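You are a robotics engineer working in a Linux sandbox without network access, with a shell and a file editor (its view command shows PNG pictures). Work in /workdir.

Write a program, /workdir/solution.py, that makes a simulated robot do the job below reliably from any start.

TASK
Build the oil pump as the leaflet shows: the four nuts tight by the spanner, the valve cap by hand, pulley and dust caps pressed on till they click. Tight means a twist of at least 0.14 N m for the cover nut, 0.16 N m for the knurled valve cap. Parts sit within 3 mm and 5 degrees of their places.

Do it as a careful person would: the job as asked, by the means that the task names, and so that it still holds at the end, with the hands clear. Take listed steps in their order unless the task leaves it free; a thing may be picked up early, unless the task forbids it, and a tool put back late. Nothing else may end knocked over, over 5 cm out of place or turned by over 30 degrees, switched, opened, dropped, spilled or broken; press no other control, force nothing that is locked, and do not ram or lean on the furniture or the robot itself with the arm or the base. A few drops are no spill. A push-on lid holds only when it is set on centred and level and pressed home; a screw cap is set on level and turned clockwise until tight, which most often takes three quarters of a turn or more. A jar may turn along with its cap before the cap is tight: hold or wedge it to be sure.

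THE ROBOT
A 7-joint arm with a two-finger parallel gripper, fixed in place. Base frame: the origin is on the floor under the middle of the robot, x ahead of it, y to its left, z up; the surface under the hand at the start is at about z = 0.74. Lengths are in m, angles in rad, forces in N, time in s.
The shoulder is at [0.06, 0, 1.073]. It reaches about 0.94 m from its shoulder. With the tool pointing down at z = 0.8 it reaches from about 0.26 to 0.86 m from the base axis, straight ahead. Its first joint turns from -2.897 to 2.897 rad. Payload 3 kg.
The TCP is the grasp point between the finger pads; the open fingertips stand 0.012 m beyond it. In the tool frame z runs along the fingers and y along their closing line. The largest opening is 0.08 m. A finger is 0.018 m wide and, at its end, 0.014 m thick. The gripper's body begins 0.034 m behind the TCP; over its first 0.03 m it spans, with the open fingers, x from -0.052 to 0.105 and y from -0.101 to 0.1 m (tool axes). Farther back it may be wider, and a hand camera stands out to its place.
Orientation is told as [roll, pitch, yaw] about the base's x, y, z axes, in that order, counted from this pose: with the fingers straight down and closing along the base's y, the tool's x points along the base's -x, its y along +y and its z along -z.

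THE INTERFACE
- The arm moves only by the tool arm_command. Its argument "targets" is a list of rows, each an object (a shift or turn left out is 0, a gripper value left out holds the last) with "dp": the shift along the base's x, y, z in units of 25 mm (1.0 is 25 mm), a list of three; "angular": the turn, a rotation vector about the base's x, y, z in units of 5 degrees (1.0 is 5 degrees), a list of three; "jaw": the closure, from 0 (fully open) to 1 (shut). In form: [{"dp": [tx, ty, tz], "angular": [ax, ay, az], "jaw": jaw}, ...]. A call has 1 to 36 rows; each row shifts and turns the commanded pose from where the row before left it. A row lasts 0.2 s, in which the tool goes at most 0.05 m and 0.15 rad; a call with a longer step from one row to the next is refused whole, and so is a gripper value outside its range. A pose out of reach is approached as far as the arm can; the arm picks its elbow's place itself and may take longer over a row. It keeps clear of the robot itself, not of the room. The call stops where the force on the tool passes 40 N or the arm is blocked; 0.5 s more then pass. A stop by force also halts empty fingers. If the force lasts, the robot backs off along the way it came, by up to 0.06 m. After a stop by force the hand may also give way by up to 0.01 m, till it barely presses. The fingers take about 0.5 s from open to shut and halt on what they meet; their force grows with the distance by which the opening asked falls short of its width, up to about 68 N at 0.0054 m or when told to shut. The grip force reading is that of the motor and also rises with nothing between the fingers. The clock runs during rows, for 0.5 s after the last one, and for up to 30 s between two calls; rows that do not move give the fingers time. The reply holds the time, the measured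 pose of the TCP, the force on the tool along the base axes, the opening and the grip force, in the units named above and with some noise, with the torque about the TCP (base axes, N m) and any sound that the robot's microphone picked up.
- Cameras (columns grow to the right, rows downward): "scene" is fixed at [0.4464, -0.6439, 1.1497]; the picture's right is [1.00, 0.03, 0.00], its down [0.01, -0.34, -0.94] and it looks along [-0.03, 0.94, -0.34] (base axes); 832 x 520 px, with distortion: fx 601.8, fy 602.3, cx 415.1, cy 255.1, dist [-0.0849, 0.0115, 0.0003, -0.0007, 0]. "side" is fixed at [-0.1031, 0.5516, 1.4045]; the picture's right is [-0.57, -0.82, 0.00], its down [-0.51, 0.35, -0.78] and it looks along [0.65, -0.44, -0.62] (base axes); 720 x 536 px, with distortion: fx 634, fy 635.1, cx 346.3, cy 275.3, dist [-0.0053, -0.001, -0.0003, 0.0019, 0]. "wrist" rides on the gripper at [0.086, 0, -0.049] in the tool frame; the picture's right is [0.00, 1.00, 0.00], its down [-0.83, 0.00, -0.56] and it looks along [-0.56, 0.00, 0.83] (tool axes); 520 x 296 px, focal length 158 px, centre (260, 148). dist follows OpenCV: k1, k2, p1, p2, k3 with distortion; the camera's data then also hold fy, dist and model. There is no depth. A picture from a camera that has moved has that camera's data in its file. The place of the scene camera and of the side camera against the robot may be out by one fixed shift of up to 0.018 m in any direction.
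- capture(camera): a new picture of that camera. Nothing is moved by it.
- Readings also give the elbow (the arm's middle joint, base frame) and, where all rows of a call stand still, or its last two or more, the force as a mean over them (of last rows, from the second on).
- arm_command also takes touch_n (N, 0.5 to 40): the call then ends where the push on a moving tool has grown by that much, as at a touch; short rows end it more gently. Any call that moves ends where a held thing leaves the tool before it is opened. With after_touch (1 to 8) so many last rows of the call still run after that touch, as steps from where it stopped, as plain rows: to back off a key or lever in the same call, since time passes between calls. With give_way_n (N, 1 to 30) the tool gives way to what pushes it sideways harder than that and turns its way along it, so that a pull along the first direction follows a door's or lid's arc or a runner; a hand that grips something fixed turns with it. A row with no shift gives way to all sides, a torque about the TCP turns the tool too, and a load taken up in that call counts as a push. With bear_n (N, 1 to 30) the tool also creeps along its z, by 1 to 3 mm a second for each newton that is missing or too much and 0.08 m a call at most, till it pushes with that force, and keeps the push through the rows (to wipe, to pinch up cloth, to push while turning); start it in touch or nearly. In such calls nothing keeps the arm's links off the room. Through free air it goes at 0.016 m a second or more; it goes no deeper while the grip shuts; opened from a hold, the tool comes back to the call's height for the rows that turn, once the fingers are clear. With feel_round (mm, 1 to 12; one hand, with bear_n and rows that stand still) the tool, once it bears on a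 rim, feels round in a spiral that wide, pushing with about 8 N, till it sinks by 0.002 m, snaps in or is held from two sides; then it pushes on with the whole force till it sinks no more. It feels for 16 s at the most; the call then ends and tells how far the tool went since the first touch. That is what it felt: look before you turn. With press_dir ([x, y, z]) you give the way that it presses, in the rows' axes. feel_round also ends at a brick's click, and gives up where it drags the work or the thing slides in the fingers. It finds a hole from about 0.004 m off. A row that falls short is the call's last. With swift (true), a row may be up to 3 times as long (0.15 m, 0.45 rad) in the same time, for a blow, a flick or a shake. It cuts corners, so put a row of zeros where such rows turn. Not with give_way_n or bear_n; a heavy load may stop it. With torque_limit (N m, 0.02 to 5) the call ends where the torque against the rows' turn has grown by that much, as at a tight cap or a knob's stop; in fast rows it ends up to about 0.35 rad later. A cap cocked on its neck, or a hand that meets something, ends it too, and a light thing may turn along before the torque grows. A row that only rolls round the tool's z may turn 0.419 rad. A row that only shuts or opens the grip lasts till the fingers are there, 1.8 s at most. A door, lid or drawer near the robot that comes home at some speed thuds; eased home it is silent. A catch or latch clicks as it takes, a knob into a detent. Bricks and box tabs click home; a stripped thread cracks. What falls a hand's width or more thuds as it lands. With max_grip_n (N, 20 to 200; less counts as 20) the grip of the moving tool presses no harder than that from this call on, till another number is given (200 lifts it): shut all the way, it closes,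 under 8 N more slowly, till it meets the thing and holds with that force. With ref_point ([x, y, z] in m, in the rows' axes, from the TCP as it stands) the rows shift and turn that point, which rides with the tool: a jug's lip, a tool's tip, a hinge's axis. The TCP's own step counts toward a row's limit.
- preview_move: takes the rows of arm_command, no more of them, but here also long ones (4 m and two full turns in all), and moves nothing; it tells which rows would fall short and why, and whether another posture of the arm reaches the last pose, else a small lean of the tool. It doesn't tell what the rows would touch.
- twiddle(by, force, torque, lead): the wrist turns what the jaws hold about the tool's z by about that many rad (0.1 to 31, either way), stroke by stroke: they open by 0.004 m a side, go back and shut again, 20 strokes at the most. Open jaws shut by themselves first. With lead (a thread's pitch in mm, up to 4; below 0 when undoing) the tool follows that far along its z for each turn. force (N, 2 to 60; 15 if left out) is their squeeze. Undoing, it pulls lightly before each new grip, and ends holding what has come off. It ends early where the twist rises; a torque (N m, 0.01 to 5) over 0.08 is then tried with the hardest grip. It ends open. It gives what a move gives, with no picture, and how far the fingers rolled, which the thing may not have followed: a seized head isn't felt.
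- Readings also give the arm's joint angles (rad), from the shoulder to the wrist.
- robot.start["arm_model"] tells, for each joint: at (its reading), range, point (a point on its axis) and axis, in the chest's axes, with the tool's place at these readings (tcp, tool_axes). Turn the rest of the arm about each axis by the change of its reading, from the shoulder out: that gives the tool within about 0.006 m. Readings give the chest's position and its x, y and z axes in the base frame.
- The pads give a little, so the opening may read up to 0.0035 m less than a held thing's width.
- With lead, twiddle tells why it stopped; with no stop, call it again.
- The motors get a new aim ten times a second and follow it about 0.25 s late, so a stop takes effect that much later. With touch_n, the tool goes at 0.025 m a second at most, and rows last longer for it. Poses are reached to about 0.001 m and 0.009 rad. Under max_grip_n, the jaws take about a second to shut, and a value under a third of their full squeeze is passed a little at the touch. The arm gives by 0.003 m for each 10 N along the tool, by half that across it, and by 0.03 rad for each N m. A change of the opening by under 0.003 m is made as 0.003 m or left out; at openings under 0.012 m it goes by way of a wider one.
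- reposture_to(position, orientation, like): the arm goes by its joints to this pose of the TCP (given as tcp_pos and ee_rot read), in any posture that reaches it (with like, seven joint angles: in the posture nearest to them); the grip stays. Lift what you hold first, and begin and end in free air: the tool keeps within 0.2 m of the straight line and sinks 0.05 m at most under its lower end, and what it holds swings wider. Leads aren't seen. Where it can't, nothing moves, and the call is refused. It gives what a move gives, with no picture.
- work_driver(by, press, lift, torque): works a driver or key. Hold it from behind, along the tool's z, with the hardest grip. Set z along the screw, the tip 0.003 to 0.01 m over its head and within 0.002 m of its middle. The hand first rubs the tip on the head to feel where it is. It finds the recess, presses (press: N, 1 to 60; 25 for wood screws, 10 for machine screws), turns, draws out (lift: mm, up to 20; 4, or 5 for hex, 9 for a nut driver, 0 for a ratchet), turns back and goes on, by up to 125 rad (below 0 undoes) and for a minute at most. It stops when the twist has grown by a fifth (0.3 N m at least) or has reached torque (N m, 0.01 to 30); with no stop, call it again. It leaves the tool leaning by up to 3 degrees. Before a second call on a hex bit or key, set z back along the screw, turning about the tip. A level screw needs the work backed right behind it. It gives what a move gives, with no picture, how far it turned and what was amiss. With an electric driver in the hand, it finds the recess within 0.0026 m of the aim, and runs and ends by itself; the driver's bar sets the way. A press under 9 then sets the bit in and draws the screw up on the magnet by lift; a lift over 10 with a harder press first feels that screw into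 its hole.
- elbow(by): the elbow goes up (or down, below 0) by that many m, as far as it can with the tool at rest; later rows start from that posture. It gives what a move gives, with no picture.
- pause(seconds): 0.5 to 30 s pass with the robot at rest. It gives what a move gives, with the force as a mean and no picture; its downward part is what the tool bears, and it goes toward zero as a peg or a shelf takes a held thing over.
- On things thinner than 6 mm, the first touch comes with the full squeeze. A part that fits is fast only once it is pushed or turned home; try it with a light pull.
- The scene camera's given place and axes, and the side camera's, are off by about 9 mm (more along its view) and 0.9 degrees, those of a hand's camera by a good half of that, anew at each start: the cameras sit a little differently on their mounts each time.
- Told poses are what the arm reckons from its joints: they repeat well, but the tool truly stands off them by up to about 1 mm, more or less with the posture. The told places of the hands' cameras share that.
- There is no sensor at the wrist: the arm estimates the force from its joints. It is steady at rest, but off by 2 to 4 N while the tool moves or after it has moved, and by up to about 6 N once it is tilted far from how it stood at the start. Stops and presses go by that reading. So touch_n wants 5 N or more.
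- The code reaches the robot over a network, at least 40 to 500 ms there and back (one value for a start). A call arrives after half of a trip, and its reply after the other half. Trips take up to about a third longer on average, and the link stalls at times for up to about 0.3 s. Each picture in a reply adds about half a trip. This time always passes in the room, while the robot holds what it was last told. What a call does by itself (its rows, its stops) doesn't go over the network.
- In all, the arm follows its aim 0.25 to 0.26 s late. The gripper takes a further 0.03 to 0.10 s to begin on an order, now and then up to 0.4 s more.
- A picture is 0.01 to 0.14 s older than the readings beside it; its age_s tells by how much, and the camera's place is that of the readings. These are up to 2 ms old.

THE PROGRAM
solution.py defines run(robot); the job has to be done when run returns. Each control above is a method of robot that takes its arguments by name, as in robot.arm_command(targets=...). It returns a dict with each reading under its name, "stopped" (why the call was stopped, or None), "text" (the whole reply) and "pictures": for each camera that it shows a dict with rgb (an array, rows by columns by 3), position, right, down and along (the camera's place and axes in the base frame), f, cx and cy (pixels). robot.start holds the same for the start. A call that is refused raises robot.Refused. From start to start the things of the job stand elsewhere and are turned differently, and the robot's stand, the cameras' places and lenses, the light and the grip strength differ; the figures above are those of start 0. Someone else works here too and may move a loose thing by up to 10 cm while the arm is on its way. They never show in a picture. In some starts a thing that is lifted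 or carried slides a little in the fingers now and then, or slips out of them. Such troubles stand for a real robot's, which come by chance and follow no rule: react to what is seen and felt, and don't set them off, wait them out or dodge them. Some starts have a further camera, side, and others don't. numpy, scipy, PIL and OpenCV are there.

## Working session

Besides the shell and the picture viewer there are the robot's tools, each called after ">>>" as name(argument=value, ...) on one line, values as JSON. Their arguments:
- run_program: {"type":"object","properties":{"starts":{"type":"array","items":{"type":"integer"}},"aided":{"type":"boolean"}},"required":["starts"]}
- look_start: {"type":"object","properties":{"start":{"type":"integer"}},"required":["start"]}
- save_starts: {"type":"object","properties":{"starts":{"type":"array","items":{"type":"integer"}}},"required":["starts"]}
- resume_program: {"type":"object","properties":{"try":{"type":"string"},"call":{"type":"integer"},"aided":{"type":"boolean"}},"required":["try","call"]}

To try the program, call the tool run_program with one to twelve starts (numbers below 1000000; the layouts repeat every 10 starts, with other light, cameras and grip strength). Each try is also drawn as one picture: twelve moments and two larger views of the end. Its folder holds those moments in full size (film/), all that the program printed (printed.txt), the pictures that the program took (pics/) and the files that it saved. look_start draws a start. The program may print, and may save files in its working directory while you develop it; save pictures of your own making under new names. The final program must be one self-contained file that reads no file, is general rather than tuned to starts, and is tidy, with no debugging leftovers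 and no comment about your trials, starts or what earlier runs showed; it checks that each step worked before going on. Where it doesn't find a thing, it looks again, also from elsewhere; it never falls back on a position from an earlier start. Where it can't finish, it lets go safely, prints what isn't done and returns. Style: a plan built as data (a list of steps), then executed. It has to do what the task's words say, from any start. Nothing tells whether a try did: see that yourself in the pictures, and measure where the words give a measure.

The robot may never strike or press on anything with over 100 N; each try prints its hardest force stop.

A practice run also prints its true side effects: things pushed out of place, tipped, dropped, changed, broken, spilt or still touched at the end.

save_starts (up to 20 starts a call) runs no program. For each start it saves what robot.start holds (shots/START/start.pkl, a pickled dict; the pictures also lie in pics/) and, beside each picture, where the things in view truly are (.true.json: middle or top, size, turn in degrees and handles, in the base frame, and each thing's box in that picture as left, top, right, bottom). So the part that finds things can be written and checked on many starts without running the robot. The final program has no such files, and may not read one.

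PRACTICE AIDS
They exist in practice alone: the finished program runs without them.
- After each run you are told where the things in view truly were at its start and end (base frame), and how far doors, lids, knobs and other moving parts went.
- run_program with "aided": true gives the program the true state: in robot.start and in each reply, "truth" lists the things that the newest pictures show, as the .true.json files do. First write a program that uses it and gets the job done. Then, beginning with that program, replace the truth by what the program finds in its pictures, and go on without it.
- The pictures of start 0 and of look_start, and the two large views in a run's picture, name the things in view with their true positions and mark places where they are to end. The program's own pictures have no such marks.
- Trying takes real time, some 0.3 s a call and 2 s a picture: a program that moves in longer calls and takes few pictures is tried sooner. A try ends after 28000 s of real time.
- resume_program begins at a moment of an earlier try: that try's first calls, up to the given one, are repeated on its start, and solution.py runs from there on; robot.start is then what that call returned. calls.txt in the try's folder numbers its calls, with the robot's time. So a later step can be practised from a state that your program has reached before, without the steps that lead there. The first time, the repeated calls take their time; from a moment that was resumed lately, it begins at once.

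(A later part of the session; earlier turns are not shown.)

>>> run_program(starts=[100,101,102,103,104,105,106,107,108,109,110,111])

```text
start 100: the program ran to its end; ended at 2008 s after 1391 calls; force stops 0; side effects: none; picture: runs/057_start100/film.png
truly, at the start (base frame, m): bronze bush middle [0.61, 0.187, 0.749], turned 179.0 degrees; dowel pin middle [0.356, -0.103, 0.765], turned -85.0 degrees; bronze bush middle [0.646, 0.154, 0.749], turned -109.0 degrees; dowel pin middle [0.361, -0.155, 0.765], turned -85.0 degrees; shaft seal middle [0.582, -0.002, 0.745], turned -87.0 degrees; gear chamber middle [0.353, 0.446, 0.764], turned -96.0 degrees; copper gasket middle [0.452, 0.436, 0.767], turned -96.0 degrees; pump cover middle [0.557, 0.426, 0.764], turned -96.0 degrees; long-shaft gear middle [0.404, 0.104, 0.779], turned -151.0 degrees; short-shaft gear middle [0.325, 0.126, 0.763], turned 132.0 degrees; valve piston middle [0.359, 0.238, 0.748], turned -173.0 degrees; valve spring middle [0.51, -0.141, 0.765], turned -85.0 degrees; cover nut middle [0.406, -0.099, 0.759], turned -85.0 degrees; cover nut middle [0.411, -0.15, 0.759], turned -85.0 degrees; cover nut middle [0.462, 0.058, 0.755], turned 43.0 degrees; cover nut middle [0.46, -0.146, 0.759], turned -85.0 degrees
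truly, at the end (base frame, m): bronze bush middle [0.485, 0.159, 0.771], turned -151.0 degrees; dowel pin middle [0.485, 0.186, 0.789], turned -110.0 degrees; bronze bush middle [0.485, 0.129, 0.771], turned -44.0 degrees; dowel pin middle [0.485, 0.102, 0.789], turned -100.0 degrees; shaft seal middle [0.485, 0.159, 0.823], turned -42.0 degrees; gear chamber middle [0.485, 0.145, 0.79], turned -90.0 degrees; copper gasket middle [0.485, 0.145, 0.801], turned -90.0 degrees; pump cover middle [0.485, 0.144, 0.812], turned -90.0 degrees; long-shaft gear middle [0.485, 0.159, 0.806], turned -150.0 degrees; short-shaft gear middle [0.485, 0.129, 0.79], turned 75.0 degrees; valve piston middle [0.485, 0.062, 0.768], turned 152.0 degrees; valve spring middle [0.485, 0.062, 0.787], turned -58.0 degrees; cover nut middle [0.466, 0.186, 0.819], turned 15.0 degrees; cover nut middle [0.466, 0.102, 0.819], turned -82.0 degrees; cover nut middle [0.504, 0.102, 0.819], turned 3.0 degrees; cover nut middle [0.504, 0.186, 0.819], turned -55.0 degrees
the pump is built

start 101: the program ran to its end; ended at 2006 s after 1362 calls; force stops 0; side effects: none; picture: runs/057_start101/film.png
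truly, at the start (base frame, m): bronze bush middle [0.559, 0.029, 0.749], turned 125.0 degrees; dowel pin middle [0.331, -0.173, 0.765], turned -131.0 degrees; bronze bush middle [0.706, -0.175, 0.749], turned 93.0 degrees; dowel pin middle [0.296, -0.212, 0.765], turned -131.0 degrees; shaft seal middle [0.541, -0.165, 0.755], turned -139.0 degrees; gear chamber middle [0.748, 0.157, 0.764], turned -138.0 degrees; copper gasket middle [0.815, 0.082, 0.767], turned -138.0 degrees; pump cover middle [0.885, 0.004, 0.764], turned -138.0 degrees; long-shaft gear middle [0.468, -0.035, 0.779], turned 45.0 degrees; short-shaft gear middle [0.681, -0.243, 0.763], turned -40.0 degrees; valve piston middle [0.496, -0.088, 0.748], turned -50.0 degrees; valve spring middle [0.469, -0.105, 0.751], turned -87.0 degrees; cover nut middle [0.416, -0.071, 0.745], turned 152.0 degrees; cover nut middle [0.334, -0.245, 0.759], turned -131.0 degrees; cover nut middle [0.406, -0.239, 0.759], turned -131.0 degrees; cover nut middle [0.371, -0.278, 0.759], turned -131.0 degrees
truly, at the end (base frame, m): bronze bush middle [0.611, -0.146, 0.771], turned 111.0 degrees; dowel pin middle [0.651, -0.106, 0.789], turned 180.0 degrees; bronze bush middle [0.632, -0.125, 0.771], turned 19.0 degrees; dowel pin middle [0.592, -0.165, 0.789], turned -177.0 degrees; shaft seal middle [0.632, -0.125, 0.823], turned -94.0 degrees; gear chamber middle [0.622, -0.135, 0.79], turned -135.0 degrees; copper gasket middle [0.622, -0.135, 0.801], turned -135.0 degrees; pump cover middle [0.622, -0.135, 0.812], turned -135.0 degrees; long-shaft gear middle [0.632, -0.125, 0.806], turned 30.0 degrees; short-shaft gear middle [0.611, -0.146, 0.79], turned -15.0 degrees; valve piston middle [0.564, -0.193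, 0.768], turned -36.0 degrees; valve spring middle [0.563, -0.193, 0.787], turned -85.0 degrees; cover nut middle [0.605, -0.178, 0.819], turned 91.0 degrees; cover nut middle [0.578, -0.151, 0.819], turned 174.0 degrees; cover nut middle [0.638, -0.092, 0.819], turned -86.0 degrees; cover nut middle [0.665, -0.119, 0.819], turned 177.0 degrees
the pump is built

start 102: the program ran to its end; ended at 1971 s after 1392 calls; force stops 0; side effects: none; picture: runs/057_start102/film.png
truly, at the start (base frame, m): bronze bush middle [0.623, 0.42, 0.763], turned -89.0 degrees; dowel pin middle [0.358, 0.016, 0.765], turned -88.0 degrees; bronze bush middle [0.415, 0.245, 0.749], turned 75.0 degrees; dowel pin middle [0.36, -0.036, 0.765], turned -88.0 degrees; shaft seal middle [0.418, 0.089, 0.745], turned 160.0 degrees; gear chamber middle [0.399, 0.505, 0.764], turned -89.0 degrees; copper gasket middle [0.499, 0.506, 0.767], turned -89.0 degrees; pump cover middle [0.604, 0.507, 0.764], turned -89.0 degrees; long-shaft gear middle [0.594, 0.231, 0.779], turned 73.0 degrees; short-shaft gear middle [0.338, 0.225, 0.763], turned 140.0 degrees; valve piston middle [0.705, 0.212, 0.748], turned 122.0 degrees; valve spring middle [0.357, 0.11, 0.751], turned -161.0 degrees; cover nut middle [0.396, 0.161, 0.745], turned 112.0 degrees; cover nut middle [0.41, -0.034, 0.759], turned -88.0 degrees; cover nut middle [0.535, 0.138, 0.755], turned -107.0 degrees; cover nut middle [0.46, -0.032, 0.759], turned -88.0 degrees
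truly, at the end (base frame, m): bronze bush middle [0.535, 0.229, 0.771], turned -74.0 degrees; dowel pin middle [0.535, 0.286, 0.789], turned -132.0 degrees; bronze bush middle [0.535, 0.259, 0.771], turned 75.0 degrees; dowel pin middle [0.535, 0.202, 0.789], turned -132.0 degrees; shaft seal middle [0.535, 0.259, 0.823], turned 179.0 degrees; gear chamber middle [0.535, 0.244, 0.79], turned -90.0 degrees; copper gasket middle [0.535, 0.245, 0.801], turned -90.0 degrees; pump cover middle [0.536, 0.244, 0.812], turned -90.0 degrees; long-shaft gear middle [0.535, 0.259, 0.806], turned 119.0 degrees; short-shaft gear middle [0.535, 0.229, 0.79], turned 135.0 degrees; valve piston middle [0.535, 0.162, 0.768], turned 140.0 degrees; valve spring middle [0.535, 0.163, 0.787], turned -161.0 degrees; cover nut middle [0.554, 0.202, 0.819], turned 68.0 degrees; cover nut middle [0.516, 0.202, 0.819], turned -160.0 degrees; cover nut middle [0.516, 0.286, 0.819], turned -103.0 degrees; cover nut middle [0.554, 0.286, 0.819], turned -130.0 degrees
the pump is built

start 103: the program ran to its end; ended at 1997 s after 1371 calls; force stops 0; side effects: none; picture: runs/057_start103/film.png
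truly, at the start (base frame, m): bronze bush middle [0.724, 0.442, 0.763], turned -91.0 degrees; dowel pin middle [0.463, 0.045, 0.765], turned -92.0 degrees; bronze bush middle [0.496, 0.221, 0.749], turned 92.0 degrees; dowel pin middle [0.461, -0.007, 0.765], turned -92.0 degrees; shaft seal middle [0.687, 0.284, 0.745], turned 22.0 degrees; gear chamber middle [0.503, 0.533, 0.764], turned -91.0 degrees; copper gasket middle [0.603, 0.531, 0.767], turned -91.0 degrees; pump cover middle [0.708, 0.529, 0.764], turned -91.0 degrees; long-shaft gear middle [0.506, 0.272, 0.779], turned -73.0 degrees; short-shaft gear middle [0.395, 0.182, 0.763], turned -58.0 degrees; valve piston middle [0.441, 0.268, 0.748], turned -139.0 degrees; valve spring middle [0.773, -0.024, 0.751], turned 66.0 degrees; cover nut middle [0.444, 0.233, 0.745], turned 113.0 degrees; cover nut middle [0.511, -0.01, 0.759], turned -92.0 degrees; cover nut middle [0.563, 0.04, 0.759], turned -92.0 degrees; cover nut middle [0.561, -0.012, 0.759], turned -92.0 degrees
truly, at the end (base frame, m): bronze bush middle [0.585, 0.229, 0.771], turned -77.0 degrees; dowel pin middle [0.585, 0.286, 0.789], turned -131.0 degrees; bronze bush middle [0.585, 0.259, 0.771], turned 156.0 degrees; dowel pin middle [0.585, 0.202, 0.789], turned -137.0 degrees; shaft seal middle [0.585, 0.259, 0.823], turned -68.0 degrees; gear chamber middle [0.585, 0.244, 0.79], turned -90.0 degrees; copper gasket middle [0.585, 0.244, 0.801], turned -90.0 degrees; pump cover middle [0.585, 0.244, 0.812], turned -90.0 degrees; long-shaft gear middle [0.585, 0.259, 0.806], turned -74.0 degrees; valve piston middle [0.585, 0.162, 0.768], turned -149.0 degrees; valve spring middle [0.585, 0.163, 0.787], turned 126.0 degrees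; cover nut middle [0.604, 0.202, 0.819], turned 85.0 degrees; cover nut middle [0.566, 0.202, 0.819], turned -141.0 degrees; cover nut middle [0.566, 0.286, 0.819], turned -42.0 degrees; cover nut middle [0.604, 0.286, 0.819], turned -119.0 degrees; knurled valve cap middle [0.585, 0.162, 0.795], turned -16.0 degrees
the bush has left its place
the pump is built

start 104: the program ran to its end; ended at 1947 s after 1366 calls; force stops 0; side effects: none; picture: runs/057_start104/film.png
truly, at the start (base frame, m): bronze bush middle [0.255, 0.436, 0.749], turned -83.0 degrees; dowel pin middle [0.332, 0.33, 0.765], turned -53.0 degrees; bronze bush middle [0.108, 0.412, 0.749], turned 50.0 degrees; dowel pin middle [0.363, 0.288, 0.765], turned -53.0 degrees; shaft seal middle [0.371, 0.545, 0.745], turned -152.0 degrees; gear chamber middle [-0.046, 0.66, 0.764], turned -49.0 degrees; copper gasket middle [0.03, 0.725, 0.767], turned -49.0 degrees; pump cover middle [0.11, 0.793, 0.764], turned -49.0 degrees; long-shaft gear middle [0.171, 0.45, 0.779], turned 105.0 degrees; short-shaft gear middle [0.079, 0.622, 0.767], turned -49.0 degrees; valve piston middle [0.292, 0.634, 0.748], turned 5.0 degrees; valve spring middle [0.403, 0.629, 0.751], turned 117.0 degrees; cover nut middle [0.176, 0.38, 0.745], turned -99.0 degrees; cover nut middle [0.403, 0.318, 0.759], turned -53.0 degrees; cover nut middle [0.412, 0.39, 0.759], turned -53.0 degrees; cover nut middle [0.443, 0.348, 0.759], turned -53.0 degrees
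truly, at the end (base frame, m): bronze bush middle [0.266, 0.562, 0.771], turned 5.0 degrees; dowel pin middle [0.247, 0.581, 0.789], turned -98.0 degrees; bronze bush middle [0.287, 0.54, 0.771], turned 21.0 degrees; dowel pin middle [0.306, 0.521, 0.789], turned -95.0 degrees; shaft seal middle [0.267, 0.561, 0.823], turned 60.0 degrees; gear chamber middle [0.277, 0.551, 0.79], turned -45.0 degrees; copper gasket middle [0.277, 0.551, 0.801], turned -45.0 degrees; pump cover middle [0.277, 0.551, 0.812], turned -46.0 degrees; long-shaft gear middle [0.267, 0.562, 0.806], turned 105.0 degrees; short-shaft gear middle [0.287, 0.54, 0.79], turned -61.0 degrees; valve piston middle [0.334, 0.493, 0.768], turned -115.0 degrees; valve spring middle [0.335, 0.493, 0.787], turned 147.0 degrees; cover nut middle [0.32, 0.535, 0.819], turned -112.0 degrees; cover nut middle [0.293, 0.508, 0.819], turned -109.0 degrees; cover nut middle [0.233, 0.567, 0.819], turned 2.0 degrees; cover nut middle [0.26, 0.594, 0.819], turned -81.0 degrees
set in the shaft seal: the fingers met something on their way to the seal
the pump is built

start 105: the program ran to its end; ended at 4121 s after 2038 calls; force stops 0; side effects: none; picture: runs/057_start105/film.png
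truly, at the start (base frame, m): bronze bush middle [0.152, 0.77, 0.763], turned -48.0 degrees; dowel pin middle [0.316, 0.336, 0.765], turned -37.0 degrees; bronze bush middle [0.162, 0.572, 0.759], turned -88.0 degrees; dowel pin middle [0.358, 0.304, 0.765], turned -37.0 degrees; shaft seal middle [0.361, 0.678, 0.745], turned 26.0 degrees; gear chamber middle [-0.072, 0.687, 0.764], turned -48.0 degrees; copper gasket middle [0.003, 0.754, 0.767], turned -48.0 degrees; pump cover middle [0.081, 0.823, 0.764], turned -48.0 degrees; long-shaft gear middle [0.307, 0.621, 0.779], turned 53.0 degrees; short-shaft gear middle [0.16, 0.449, 0.763], turned -35.0 degrees; valve piston middle [0.19, 0.399, 0.748], turned 80.0 degrees; valve spring middle [0.086, 0.5, 0.751], turned 56.0 degrees; cover nut middle [0.347, 0.376, 0.759], turned -37.0 degrees; cover nut middle [0.388, 0.344, 0.759], turned -37.0 degrees; cover nut middle [0.277, 0.512, 0.755], turned -53.0 degrees; cover nut middle [0.418, 0.384, 0.759], turned -37.0 degrees
truly, at the end (base frame, m): bronze bush middle [0.251, 0.576, 0.771], turned -50.0 degrees; dowel pin middle [0.212, 0.616, 0.789], turned -95.0 degrees; bronze bush middle [0.231, 0.597, 0.771], turned -119.0 degrees; dowel pin middle [0.271, 0.556, 0.789], turned -85.0 degrees; shaft seal middle [0.231, 0.597, 0.823], turned 44.0 degrees; gear chamber middle [0.241, 0.586, 0.79], turned -45.0 degrees; copper gasket middle [0.241, 0.586, 0.801], turned -45.0 degrees; pump cover middle [0.241, 0.586, 0.812], turned -45.0 degrees; long-shaft gear middle [0.231, 0.597, 0.806], turned 76.0 degrees; short-shaft gear middle [0.252, 0.576, 0.79], turned 29.0 degrees; valve piston middle [0.299, 0.528, 0.768], turned 66.0 degrees; valve spring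 middle [0.299, 0.528, 0.787], turned 26.0 degrees; cover nut middle [0.198, 0.602, 0.819], turned -1.0 degrees; cover nut middle [0.257, 0.543, 0.819], turned -109.0 degrees; cover nut middle [0.284, 0.57, 0.819], turned -115.0 degrees; cover nut middle [0.225, 0.629, 0.819], turned -86.0 degrees
set in the long gear: the long gear does not go in
the long gear has left its place
set in the short gear: the part has slipped out of the fingers
set in the short gear: the part has slipped out of the fingers
the short gear has left its place
set in the short gear: the short gear is not where it was
the short gear has left its place
set in the short gear: the fingers did not close well on the short gear
the short gear has left its place
the pump is built

start 106: the program ran to its end; ended at 2246 s after 1583 calls; force stops 0; side effects: none; picture: runs/057_start106/film.png
truly, at the start (base frame, m): bronze bush middle [0.466, 0.557, 0.749], turned 88.0 degrees; dowel pin middle [0.435, 0.31, 0.765], turned -53.0 degrees; bronze bush middle [0.278, 0.429, 0.749], turned 39.0 degrees; dowel pin middle [0.467, 0.268, 0.765], turned -53.0 degrees; shaft seal middle [0.474, 0.436, 0.751], turned -117.0 degrees; gear chamber middle [0.088, 0.601, 0.764], turned -39.0 degrees; copper gasket middle [0.15, 0.679, 0.767], turned -39.0 degrees; pump cover middle [0.216, 0.76, 0.764], turned -39.0 degrees; long-shaft gear middle [0.219, 0.403, 0.779], turned -172.0 degrees; short-shaft gear middle [0.297, 0.324, 0.763], turned 134.0 degrees; valve piston middle [0.504, 0.492, 0.748], turned -94.0 degrees; valve spring middle [0.332, 0.553, 0.761], turned -137.0 degrees; cover nut middle [0.264, 0.363, 0.745], turned -119.0 degrees; cover nut middle [0.507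, 0.298, 0.759], turned -53.0 degrees; cover nut middle [0.429, 0.429, 0.755], turned 150.0 degrees; cover nut middle [0.547, 0.328, 0.759], turned -53.0 degrees
truly, at the end (base frame, m): bronze bush middle [0.372, 0.526, 0.771], turned 30.0 degrees; dowel pin middle [0.353, 0.545, 0.789], turned -90.0 degrees; bronze bush middle [0.393, 0.505, 0.771], turned 114.0 degrees; dowel pin middle [0.413, 0.486, 0.789], turned -83.0 degrees; gear chamber middle [0.383, 0.516, 0.79], turned -45.0 degrees; copper gasket middle [0.383, 0.515, 0.801], turned -45.0 degrees; pump cover middle [0.383, 0.516, 0.812], turned -45.0 degrees; long-shaft gear middle [0.372, 0.526, 0.806], turned -180.0 degrees; short-shaft gear middle [0.393, 0.505, 0.79], turned 164.0 degrees; valve piston middle [0.44, 0.457, 0.768], turned -35.0 degrees; valve spring middle [0.44, 0.457, 0.787], turned -147.0 degrees; cover nut middle [0.34, 0.532, 0.819], turned -62.0 degrees; cover nut middle [0.399, 0.472, 0.819], turned 144.0 degrees; cover nut middle [0.426, 0.499, 0.819], turned 165.0 degrees; cover nut middle [0.366, 0.559, 0.819], turned -82.0 degrees; knurled valve cap middle [0.441, 0.457, 0.795], turned -25.0 degrees
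lay on the gasket: the part has slipped out of the fingers
run down a nut: the part has slipped out of the fingers
screw on the valve cap: the part has slipped out of the fingers
the pump is built

start 107: the program ran to its end; ended at 2048 s after 1431 calls; force stops 0; side effects: none; picture: runs/057_start107/film.png
truly, at the start (base frame, m): bronze bush middle [0.27, 0.743, 0.763], turned -43.0 degrees; dowel pin middle [0.397, 0.235, 0.765], turned -32.0 degrees; bronze bush middle [0.243, 0.513, 0.759], turned -160.0 degrees; dowel pin middle [0.441, 0.208, 0.765], turned -32.0 degrees; shaft seal middle [0.257, 0.335, 0.745], turned -35.0 degrees; gear chamber middle [0.163, 0.424, 0.75], turned 17.0 degrees; copper gasket middle [0.123, 0.712, 0.767], turned -43.0 degrees; pump cover middle [0.194, 0.789, 0.764], turned -43.0 degrees; long-shaft gear middle [0.132, 0.561, 0.783], turned -43.0 degrees; short-shaft gear middle [0.31, 0.378, 0.763], turned 168.0 degrees; valve piston middle [0.483, 0.588, 0.748], turned 61.0 degrees; valve spring middle [0.378, 0.594, 0.751], turned -134.0 degrees; cover nut middle [0.423, 0.278, 0.759], turned -32.0 degrees; cover nut middle [0.467, 0.25, 0.759], turned -32.0 degrees; cover nut middle [0.363, 0.416, 0.755], turned 29.0 degrees; cover nut middle [0.494, 0.292, 0.759], turned -32.0 degrees
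truly, at the end (base frame, m): bronze bush middle [0.322, 0.505, 0.771], turned -28.0 degrees; dowel pin middle [0.282, 0.545, 0.789], turned -61.0 degrees; bronze bush middle [0.301, 0.526, 0.771], turned -124.0 degrees; dowel pin middle [0.341, 0.486, 0.789], turned -62.0 degrees; shaft seal middle [0.301, 0.526, 0.823], turned -20.0 degrees; gear chamber middle [0.312, 0.516, 0.79], turned -45.0 degrees; copper gasket middle [0.312, 0.516, 0.801], turned -45.0 degrees; pump cover middle [0.312, 0.516, 0.812], turned -45.0 degrees; long-shaft gear middle [0.301, 0.526, 0.806], turned -60.0 degrees; short-shaft gear middle [0.322, 0.505, 0.79], turned -165.0 degrees; valve piston middle [0.37, 0.457, 0.768], turned 91.0 degrees; valve spring middle [0.369, 0.458, 0.787], turned 136.0 degrees; cover nut middle [0.269, 0.532, 0.819], turned 70.0 degrees; cover nut middle [0.328, 0.472, 0.819], turned -48.0 degrees; cover nut middle [0.355, 0.499, 0.819], turned 45.0 degrees; cover nut middle [0.296, 0.559, 0.819], turned -15.0 degrees
set on the chamber: the chamber is not where it was
the chamber has left its place
tighten a nut: the spanner has slid too far in the fingers
the pump is built

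start 108: the program ran to its end; ended at 2666 s after 1591 calls; force stops 0; side effects: none; picture: runs/057_start108/film.png
truly, at the start (base frame, m): bronze bush middle [-0.001, 0.44, 0.749], turned 105.0 degrees; dowel pin middle [0.304, 0.306, 0.765], turned -46.0 degrees; bronze bush middle [0.308, 0.495, 0.759], turned 64.0 degrees; dowel pin middle [0.34, 0.269, 0.765], turned -46.0 degrees; shaft seal middle [0.21, 0.357, 0.745], turned 126.0 degrees; gear chamber middle [-0.052, 0.65, 0.764], turned -43.0 degrees; copper gasket middle [0.016, 0.723, 0.767], turned -43.0 degrees; pump cover middle [0.088, 0.799, 0.764], turned -43.0 degrees; long-shaft gear middle [0.185, 0.457, 0.779], turned -79.0 degrees; short-shaft gear middle [0.275, 0.59, 0.763], turned 28.0 degrees; valve piston middle [0.13, 0.387, 0.748], turned -134.0 degrees; valve spring middle [0.313, 0.621, 0.751], turned -31.0 degrees; cover nut middle [0.154, 0.354, 0.745], turned -91.0 degrees; cover nut middle [0.377, 0.303, 0.759], turned -46.0 degrees; cover nut middle [0.248, 0.447, 0.755], turned -85.0 degrees; cover nut middle [0.413, 0.338, 0.759], turned -46.0 degrees
truly, at the end (base frame, m): bronze bush middle [0.252, 0.505, 0.771], turned 88.0 degrees; dowel pin middle [0.212, 0.545, 0.789], turned -92.0 degrees; dowel pin middle [0.271, 0.486, 0.789], turned -92.0 degrees; shaft seal middle [0.231, 0.526, 0.823], turned 139.0 degrees; gear chamber middle [0.241, 0.516, 0.79], turned -45.0 degrees; copper gasket middle [0.241, 0.516, 0.801], turned -45.0 degrees; pump cover middle [0.242, 0.516, 0.812], turned -45.0 degrees; long-shaft gear middle [0.231, 0.526, 0.806], turned -74.0 degrees; short-shaft gear middle [0.252, 0.505, 0.79], turned 120.0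 degrees; valve piston middle [0.299, 0.457, 0.768], turned -145.0 degrees; valve spring middle [0.299, 0.458, 0.787], turned -99.0 degrees; cover nut middle [0.198, 0.532, 0.819], turned -57.0 degrees; cover nut middle [0.257, 0.472, 0.819], turned -114.0 degrees; cover nut middle [0.284, 0.499, 0.819], turned -129.0 degrees; cover nut middle [0.225, 0.559, 0.819], turned -82.0 degrees; knurled valve cap middle [0.299, 0.457, 0.795], turned 15.0 degrees
set in the short gear: the part has slipped out of the fingers
lay on the gasket: the part has slipped out of the fingers
lay on the gasket: the part has slipped out of the fingers
the pump is built

start 109: the program ran to its end; ended at 1940 s after 1344 calls; force stops 0; side effects: none; picture: runs/057_start109/film.png
truly, at the start (base frame, m): bronze bush middle [0.687, 0.3, 0.749], turned 175.0 degrees; dowel pin middle [0.406, 0.088, 0.765], turned -91.0 degrees; bronze bush middle [0.389, 0.233, 0.749], turned -171.0 degrees; dowel pin middle [0.405, 0.036, 0.765], turned -91.0 degrees; shaft seal middle [0.665, 0.148, 0.745], turned -20.0 degrees; gear chamber middle [0.415, 0.583, 0.764], turned -90.0 degrees; copper gasket middle [0.515, 0.583, 0.767], turned -90.0 degrees; pump cover middle [0.62, 0.583, 0.764], turned -90.0 degrees; long-shaft gear middle [0.414, 0.373, 0.779], turned 52.0 degrees; short-shaft gear middle [0.639, 0.333, 0.763], turned 90.0 degrees; valve piston middle [0.602, 0.258, 0.748], turned -141.0 degrees; valve spring middle [0.629, 0.193, 0.751], turned -175.0 degrees; cover nut middle [0.456, 0.087, 0.759], turned -91.0 degrees; cover nut middle [0.455, 0.035, 0.759], turned -91.0 degrees; cover nut middle [0.51, 0.218, 0.755], turned -34.0 degrees; cover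 nut middle [0.505, 0.034, 0.759], turned -91.0 degrees
truly, at the end (base frame, m): bronze bush middle [0.535, 0.309, 0.771], turned -108.0 degrees; dowel pin middle [0.535, 0.336, 0.789], turned -151.0 degrees; bronze bush middle [0.535, 0.279, 0.771], turned -157.0 degrees; dowel pin middle [0.535, 0.252, 0.789], turned -140.0 degrees; shaft seal middle [0.536, 0.309, 0.823], turned 10.0 degrees; gear chamber middle [0.535, 0.294, 0.79], turned -90.0 degrees; copper gasket middle [0.535, 0.294, 0.801], turned -90.0 degrees; pump cover middle [0.536, 0.295, 0.812], turned -90.0 degrees; long-shaft gear middle [0.536, 0.309, 0.806], turned 31.0 degrees; short-shaft gear middle [0.535, 0.279, 0.79], turned 45.0 degrees; valve piston middle [0.535, 0.212, 0.768], turned 119.0 degrees; valve spring middle [0.535, 0.212, 0.787], turned -129.0 degrees; cover nut middle [0.516, 0.336, 0.819], turned -31.0 degrees; cover nut middle [0.516, 0.252, 0.819], turned -128.0 degrees; cover nut middle [0.554, 0.252, 0.819], turned -106.0 degrees; cover nut middle [0.554, 0.336, 0.819], turned -119.0 degrees
the pump is built

start 110: the program ran to its end; ended at 2027 s after 1463 calls; force stops 0; side effects: none; picture: runs/057_start110/film.png
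truly, at the start (base frame, m): bronze bush middle [0.61, 0.187, 0.749], turned 179.0 degrees; dowel pin middle [0.356, -0.103, 0.765], turned -85.0 degrees; bronze bush middle [0.646, 0.154, 0.749], turned -109.0 degrees; dowel pin middle [0.361, -0.155, 0.765], turned -85.0 degrees; shaft seal middle [0.582, -0.002, 0.745], turned -87.0 degrees; gear chamber middle [0.353, 0.446, 0.764], turned -96.0 degrees; copper gasket middle [0.452, 0.436, 0.767], turned -96.0 degrees; pump cover middle [0.557, 0.426, 0.764], turned -96.0 degrees; long-shaft gear middle [0.404, 0.104, 0.779], turned -151.0 degrees; short-shaft gear middle [0.325, 0.126, 0.763], turned 132.0 degrees; valve piston middle [0.359, 0.238, 0.748], turned -173.0 degrees; valve spring middle [0.51, -0.141, 0.765], turned -85.0 degrees; cover nut middle [0.406, -0.099, 0.759], turned -85.0 degrees; cover nut middle [0.411, -0.15, 0.759], turned -85.0 degrees; cover nut middle [0.462, 0.058, 0.755], turned 43.0 degrees; cover nut middle [0.46, -0.146, 0.759], turned -85.0 degrees
truly, at the end (base frame, m): bronze bush middle [0.485, 0.129, 0.771], turned -105.0 degrees; dowel pin middle [0.485, 0.186, 0.789], turned -106.0 degrees; bronze bush middle [0.485, 0.159, 0.771], turned -48.0 degrees; dowel pin middle [0.485, 0.102, 0.789], turned -99.0 degrees; shaft seal middle [0.485, 0.159, 0.823], turned -42.0 degrees; gear chamber middle [0.485, 0.144, 0.79], turned -90.0 degrees; copper gasket middle [0.485, 0.144, 0.801], turned -90.0 degrees; pump cover middle [0.485, 0.145, 0.812], turned -90.0 degrees; long-shaft gear middle [0.485, 0.159, 0.806], turned -146.0 degrees; short-shaft gear middle [0.485, 0.129, 0.79], turned 13.0 degrees; valve piston middle [0.485, 0.062, 0.768], turned 159.0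 degrees; valve spring middle [0.485, 0.061, 0.787], turned -56.0 degrees; cover nut middle [0.466, 0.186, 0.819], turned 28.0 degrees; cover nut middle [0.466, 0.102, 0.819], turned -91.0 degrees; cover nut middle [0.504, 0.102, 0.819], turned -1.0 degrees; cover nut middle [0.504, 0.186, 0.819], turned -63.0 degrees
set in a bush: the bush is not where it was
the bush has left its place
set in the short gear: the short gear does not go in
the pump is built

start 111: the program ran to its end; ended at 2054 s after 1340 calls; force stops 0; side effects: none; picture: runs/057_start111/film.png
truly, at the start (base frame, m): bronze bush middle [0.559, 0.029, 0.749], turned 125.0 degrees; dowel pin middle [0.331, -0.173, 0.765], turned -131.0 degrees; bronze bush middle [0.706, -0.175, 0.749], turned 93.0 degrees; dowel pin middle [0.296, -0.212, 0.765], turned -131.0 degrees; shaft seal middle [0.541, -0.165, 0.755], turned -139.0 degrees; gear chamber middle [0.748, 0.157, 0.764], turned -138.0 degrees; copper gasket middle [0.815, 0.082, 0.767], turned -138.0 degrees; pump cover middle [0.885, 0.004, 0.764], turned -138.0 degrees; long-shaft gear middle [0.468, -0.035, 0.779], turned 45.0 degrees; short-shaft gear middle [0.681, -0.243, 0.763], turned -40.0 degrees; valve piston middle [0.496, -0.088, 0.748], turned -50.0 degrees; valve spring middle [0.469, -0.105, 0.751], turned -87.0 degrees; cover nut middle [0.416, -0.071, 0.745], turned 152.0 degrees; cover nut middle [0.334, -0.245, 0.759], turned -131.0 degrees; cover nut middle [0.406, -0.239, 0.759], turned -131.0 degrees; cover nut middle [0.371, -0.278, 0.759], turned -131.0 degrees
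truly, at the end (base frame, m): bronze bush middle [0.611, -0.145, 0.771], turned 111.0 degrees; dowel pin middle [0.652, -0.105, 0.789], turned 169.0 degrees; bronze bush middle [0.632, -0.124, 0.771], turned 19.0 degrees; dowel pin middle [0.592, -0.165, 0.789], turned -177.0 degrees; shaft seal middle [0.633, -0.124, 0.823], turned -95.0 degrees; gear chamber middle [0.622, -0.135, 0.79], turned -135.0 degrees; copper gasket middle [0.622, -0.135, 0.801], turned -135.0 degrees; pump cover middle [0.622, -0.134, 0.812], turned -135.0 degrees; long-shaft gear middle [0.633, -0.124, 0.806], turned 30.0 degrees; short-shaft gear middle [0.611, -0.145, 0.79], turned -15.0 degrees; valve piston middle [0.564, -0.193, 0.768], turned -37.0 degrees; valve spring middle [0.563, -0.193, 0.787], turned -84.0 degrees; cover nut middle [0.605, -0.178, 0.819], turned 105.0 degrees; cover nut middle [0.578, -0.151, 0.819], turned -174.0 degrees; cover nut middle [0.638, -0.092, 0.819], turned -83.0 degrees; cover nut middle [0.665, -0.119, 0.819], turned -161.0 degrees
the pump is built
```

```bash
cd /workdir; sort -k4 -n /tmp/mem.log | tail -1; ls runs/057_start100 runs/057_start100/film | tr '\n' ' '; for s in $(seq 100 111); do tail -1 runs/057_start$s/dbg.txt; done; cat runs/057_start100/printed.txt | head; ls dev
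```

```text
11:38:59 Mem: 3984 2908 773 13 579 1076
runs/057_start100: calls.txt dbg.txt film film.png pics printed.txt rec.pkl solution.py state_1.pkl state_10.pkl state_11.pkl state_12.pkl state_13.pkl state_14.pkl state_15.pkl state_16.pkl state_17.pkl state_18.pkl state_19.pkl state_2.pkl state_20.pkl state_21.pkl state_22.pkl state_23.pkl state_24.pkl state_25.pkl state_26.pkl state_27.pkl state_28.pkl state_3.pkl state_4.pkl state_5.pkl state_6.pkl state_7.pkl state_8.pkl state_9.pkl  runs/057_start100/film: 00_0s.png 01_52s.png 02_131s.png 03_207s.png 04_323s.png 05_505s.png 06_698s.png 07_906s.png 08_1117s.png 09_1379s.png 10_1697s.png 11_2008s.png [1391 t2008] end real 2352 MB 249
[1362 t2006] end real 2424 MB 246
[1392 t1971] end real 2444 MB 248
[1371 t1997] end real 2343 MB 251
[1366 t1947] end real 2299 MB 249
[2038 t4120] end real 4019 MB 313
[1583 t2246] end real 2684 MB 256
[1431 t2048] end real 2461 MB 250
[1591 t2666] end real 2958 MB 292
[1344 t1940] end real 2418 MB 247
[1463 t2027] end real 2415 MB 249
[1340 t2054] end real 2335 MB 246
the pump is built
ba0.py
ba1.py
ba2.py
ba3.py
ba4.py
ba5.py
build.sh
cache_600.pkl
cache_601.pkl
cache_602.pkl
cache_603.pkl
cache_604.pkl
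cache_605.pkl
cache_606.pkl
cache_607.pkl
cache_608.pkl
cache_609.pkl
caps.pkl
cases.py
collect.py
crops.py
dry.py
ed.py
exp.py
exp2.py
flip.py
geo.py
inhand.pkl
init0.pkl
inject.py
l.sh
lib.py
log.sh
motion.py
old
par0.pkl
par1.pkl
reach.pkl
rec.py
replay.py
resume.sh
snaps.py
spanhand.pkl
t1.py
t10.py
t11.py
t12.py
t13.py
t14.py
t15.py
t16.py
t17.py
t18.py
t19.py
t2.py
t20.py
t21.py
t22.py
t23.py
t24.py
t25.py
t26.py
t27.py
t28.py
t29.py
t3.py
t30.py
t31.py
t32.py
t33.py
t34.py
t35.py
t36.py
t37.py
t38.py
t39.py
t4.py
t40.py
t41.py
t42.py
t43.py
t44.py
t45.py
t46.py
t47.py
t48.py
t49.py
t5.py
t50.py
t51.py
t52.py
t53.py
t54.py
t55.py
t56.py
t57.py
t58.py
t59.py
t6.py
t60.py
t61.py
t62.py
t63.py
t64.py
t65.py
t66.py
t67.py
t68.py
t69.py
t7.py
t70.py
t71.py
t72.py
t73.py
t74.py
t75.py
t76.py
t8.py
t9.py
tri0.py
util.py
worlds
x1.py
```

View /workdir/runs/057_start105/film.png

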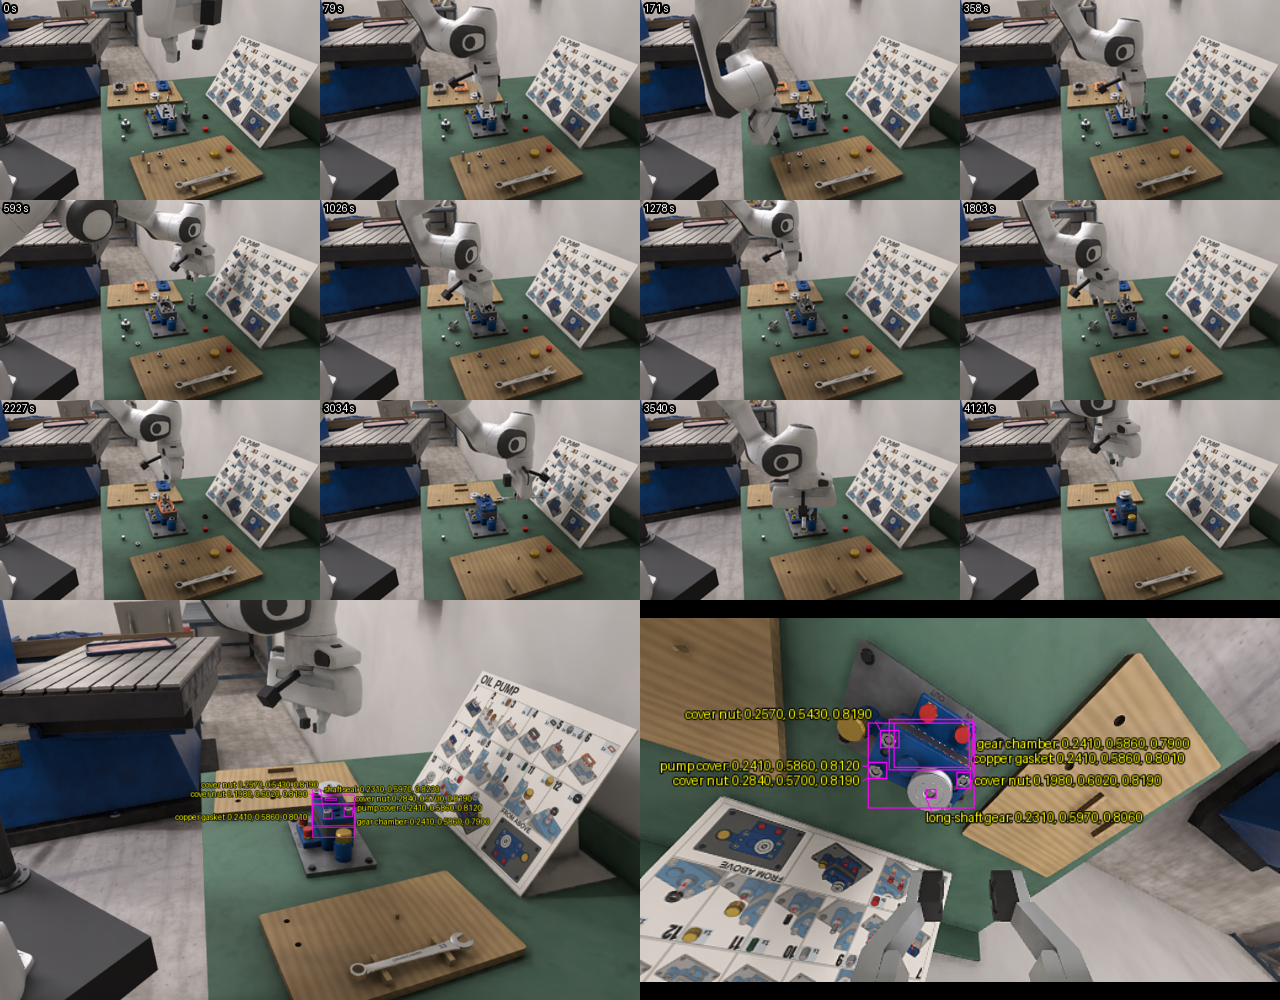

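```bash
cd /workdir && cat > dev/ends.py <<'E'
import sys,glob,cv2,numpy as np
ims=[]
for r in sorted(glob.glob(f'runs/{sys.argv[1]}_start*')):
    im=cv2.imread(sorted(glob.glob(r+'/film/*.png'))[-1]); h,w=im.shape[:2]
    im=cv2.resize(im[int(h*.3):,int(w*.15):int(w*.9)],(520,303),interpolation=cv2.INTER_AREA); cv2.putText(im,r.split('start')[1],(5,22),0,.8,(0,255,255),2); ims.append(im)
ims+=[ims[0]*0]*(-len(ims)%3)
cv2.imwrite('v/a.png',np.vstack([np.hstack(ims[i:i+3]) for i in range(0,len(ims),3)]))
E
python3 dev/ends.py 057; for s in $(seq 100 111); do echo "$s $(grep -c 'snap\|click' runs/057_start$s/dbg.txt) clicks; thud $(grep -c thud runs/057_start$s/dbg.txt); crack $(grep -c crack runs/057_start$s/dbg.txt); BUG $(grep -c BUG runs/057_start$s/dbg.txt); $(grep 'seated' runs/057_start$s/dbg.txt | tail -5 | sed 's/.*seated //' | tr '\n' ' ')"; done; tail -5 runs/057_start100/calls.txt | cut -c1-200; ls runs/057_start100/pics | head -5
```

```text
100 3 clicks; thud 0; crack 0; BUG 0; True (81.7,-0.0,46.0|90.8) 1.34  True (-15.0,-0.0,80.0|44.9) 1.17  True (-15.0,-0.0,90.0|-14.9) 1.01  True (22.0,-50.2,29.0|-15.0) 1.04  True (-22.0,-50.2,29.0|-30.1) 1.05  
101 3 clicks; thud 0; crack 0; BUG 0; True (81.7,0.0,46.0|106.5) 1.32  True (-15.0,0.0,80.0|45.1) 1.13  True (-15.0,0.0,90.0|-15.0) 1.07  True (22.0,-50.2,29.0|-119.7) 1.04  True (-22.0,-50.2,29.0|-29.9) 1.02  
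102 3 clicks; thud 0; crack 0; BUG 0; True (81.7,0.0,46.0|91.4) 1.28  True (-15.0,-0.0,80.0|14.9) 1.10  True (-15.0,-0.0,90.0|-45.0) 0.99  True (22.0,-50.2,29.0|-15.0) 1.04  True (-22.0,-50.2,29.0|-30.0) 1.04  
103 3 clicks; thud 0; crack 0; BUG 0; True (81.7,0.0,46.0|86.4) 1.21  True (-15.0,-0.0,80.0|-90.2) 1.11  True (-15.0,-0.0,90.0|0.1) 1.05  True (22.0,-50.2,29.0|-150.1) 1.05  True (-22.0,-50.2,29.0|-15.2) 1.06  
104 3 clicks; thud 0; crack 0; BUG 0; True (81.7,0.0,46.0|90.0) 1.29  True (-15.0,0.0,80.0|-149.8) 1.14  True (-15.0,0.0,90.0|-15.0) 1.02  True (22.0,-50.2,29.0|45.1) 1.04  True (-22.0,-50.2,29.0|-15.2) 1.05  
105 3 clicks; thud 0; crack 0; BUG 0; True (81.7,0.0,46.0|107.6) 1.30  True (-15.0,0.0,80.0|15.0) 1.13  True (-15.0,0.0,90.0|-15.4) 1.05  True (22.0,-50.2,29.0|-135.0) 1.05  True (-22.0,-50.2,29.0|-30.4) 1.04  
106 3 clicks; thud 0; crack 0; BUG 0; True (81.7,0.0,46.0|92.9) 1.30  True (-15.0,0.0,80.0|14.9) 1.02  True (-15.0,0.0,90.0|-15.1) 1.06  True (22.0,-50.2,29.0|75.0) 1.03  True (-22.0,-50.2,29.0|-14.9) 1.03  
107 3 clicks; thud 0; crack 0; BUG 0; True (81.7,0.0,46.0|89.5) 1.25  True (-15.0,0.0,80.0|14.9) 1.15  True (-15.0,0.0,90.0|-15.0) 1.04  True (22.0,-50.2,29.0|-135.1) 1.03  True (-22.0,-50.2,29.0|-30.0) 1.04  
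108 3 clicks; thud 0; crack 0; BUG 0; True (81.7,0.0,46.0|91.7) 1.30  True (-15.0,0.0,80.0|14.9) 1.13  True (-15.0,0.0,90.0|-15.2) 1.08  True (22.0,-50.2,29.0|-135.2) 1.03  True (-22.0,-50.2,29.0|-15.3) 1.05  
109 3 clicks; thud 0; crack 0; BUG 0; True (81.7,0.0,46.0|85.7) 1.29  True (-15.0,0.0,80.0|30.7) 1.04  True (-15.0,0.0,90.0|-15.0) 1.04  True (22.0,-50.2,29.0|-30.0) 1.05  True (-22.0,-50.2,29.0|-14.9) 1.01  
110 3 clicks; thud 0; crack 0; BUG 0; True (81.7,0.0,46.0|96.9) 1.29  True (-15.0,0.0,80.0|45.3) 1.09  True (-15.0,0.0,90.0|-14.9) 1.03  True (22.0,-50.2,29.0|-14.8) 1.05  True (-22.0,-50.2,29.0|-30.3) 1.06  
111 3 clicks; thud 0; crack 0; BUG 0; True (81.7,-0.0,46.0|106.9) 1.32  True (-15.0,0.0,80.0|45.1) 1.10  True (-15.0,0.0,90.0|-15.0) 1.06  True (22.0,-50.2,29.0|-120.0) 1.05  True (-22.0,-50.2,29.0|-30.1) 1.05  
1387 2005.0 s arm_command
1388 2005.0 s capture
1389 2006.7 s arm_command
1390 2006.8 s capture
1391 2008.1 s arm_command
000_scene.json
000_scene.png
000_side.json
000_side.png
000_wrist.json
```

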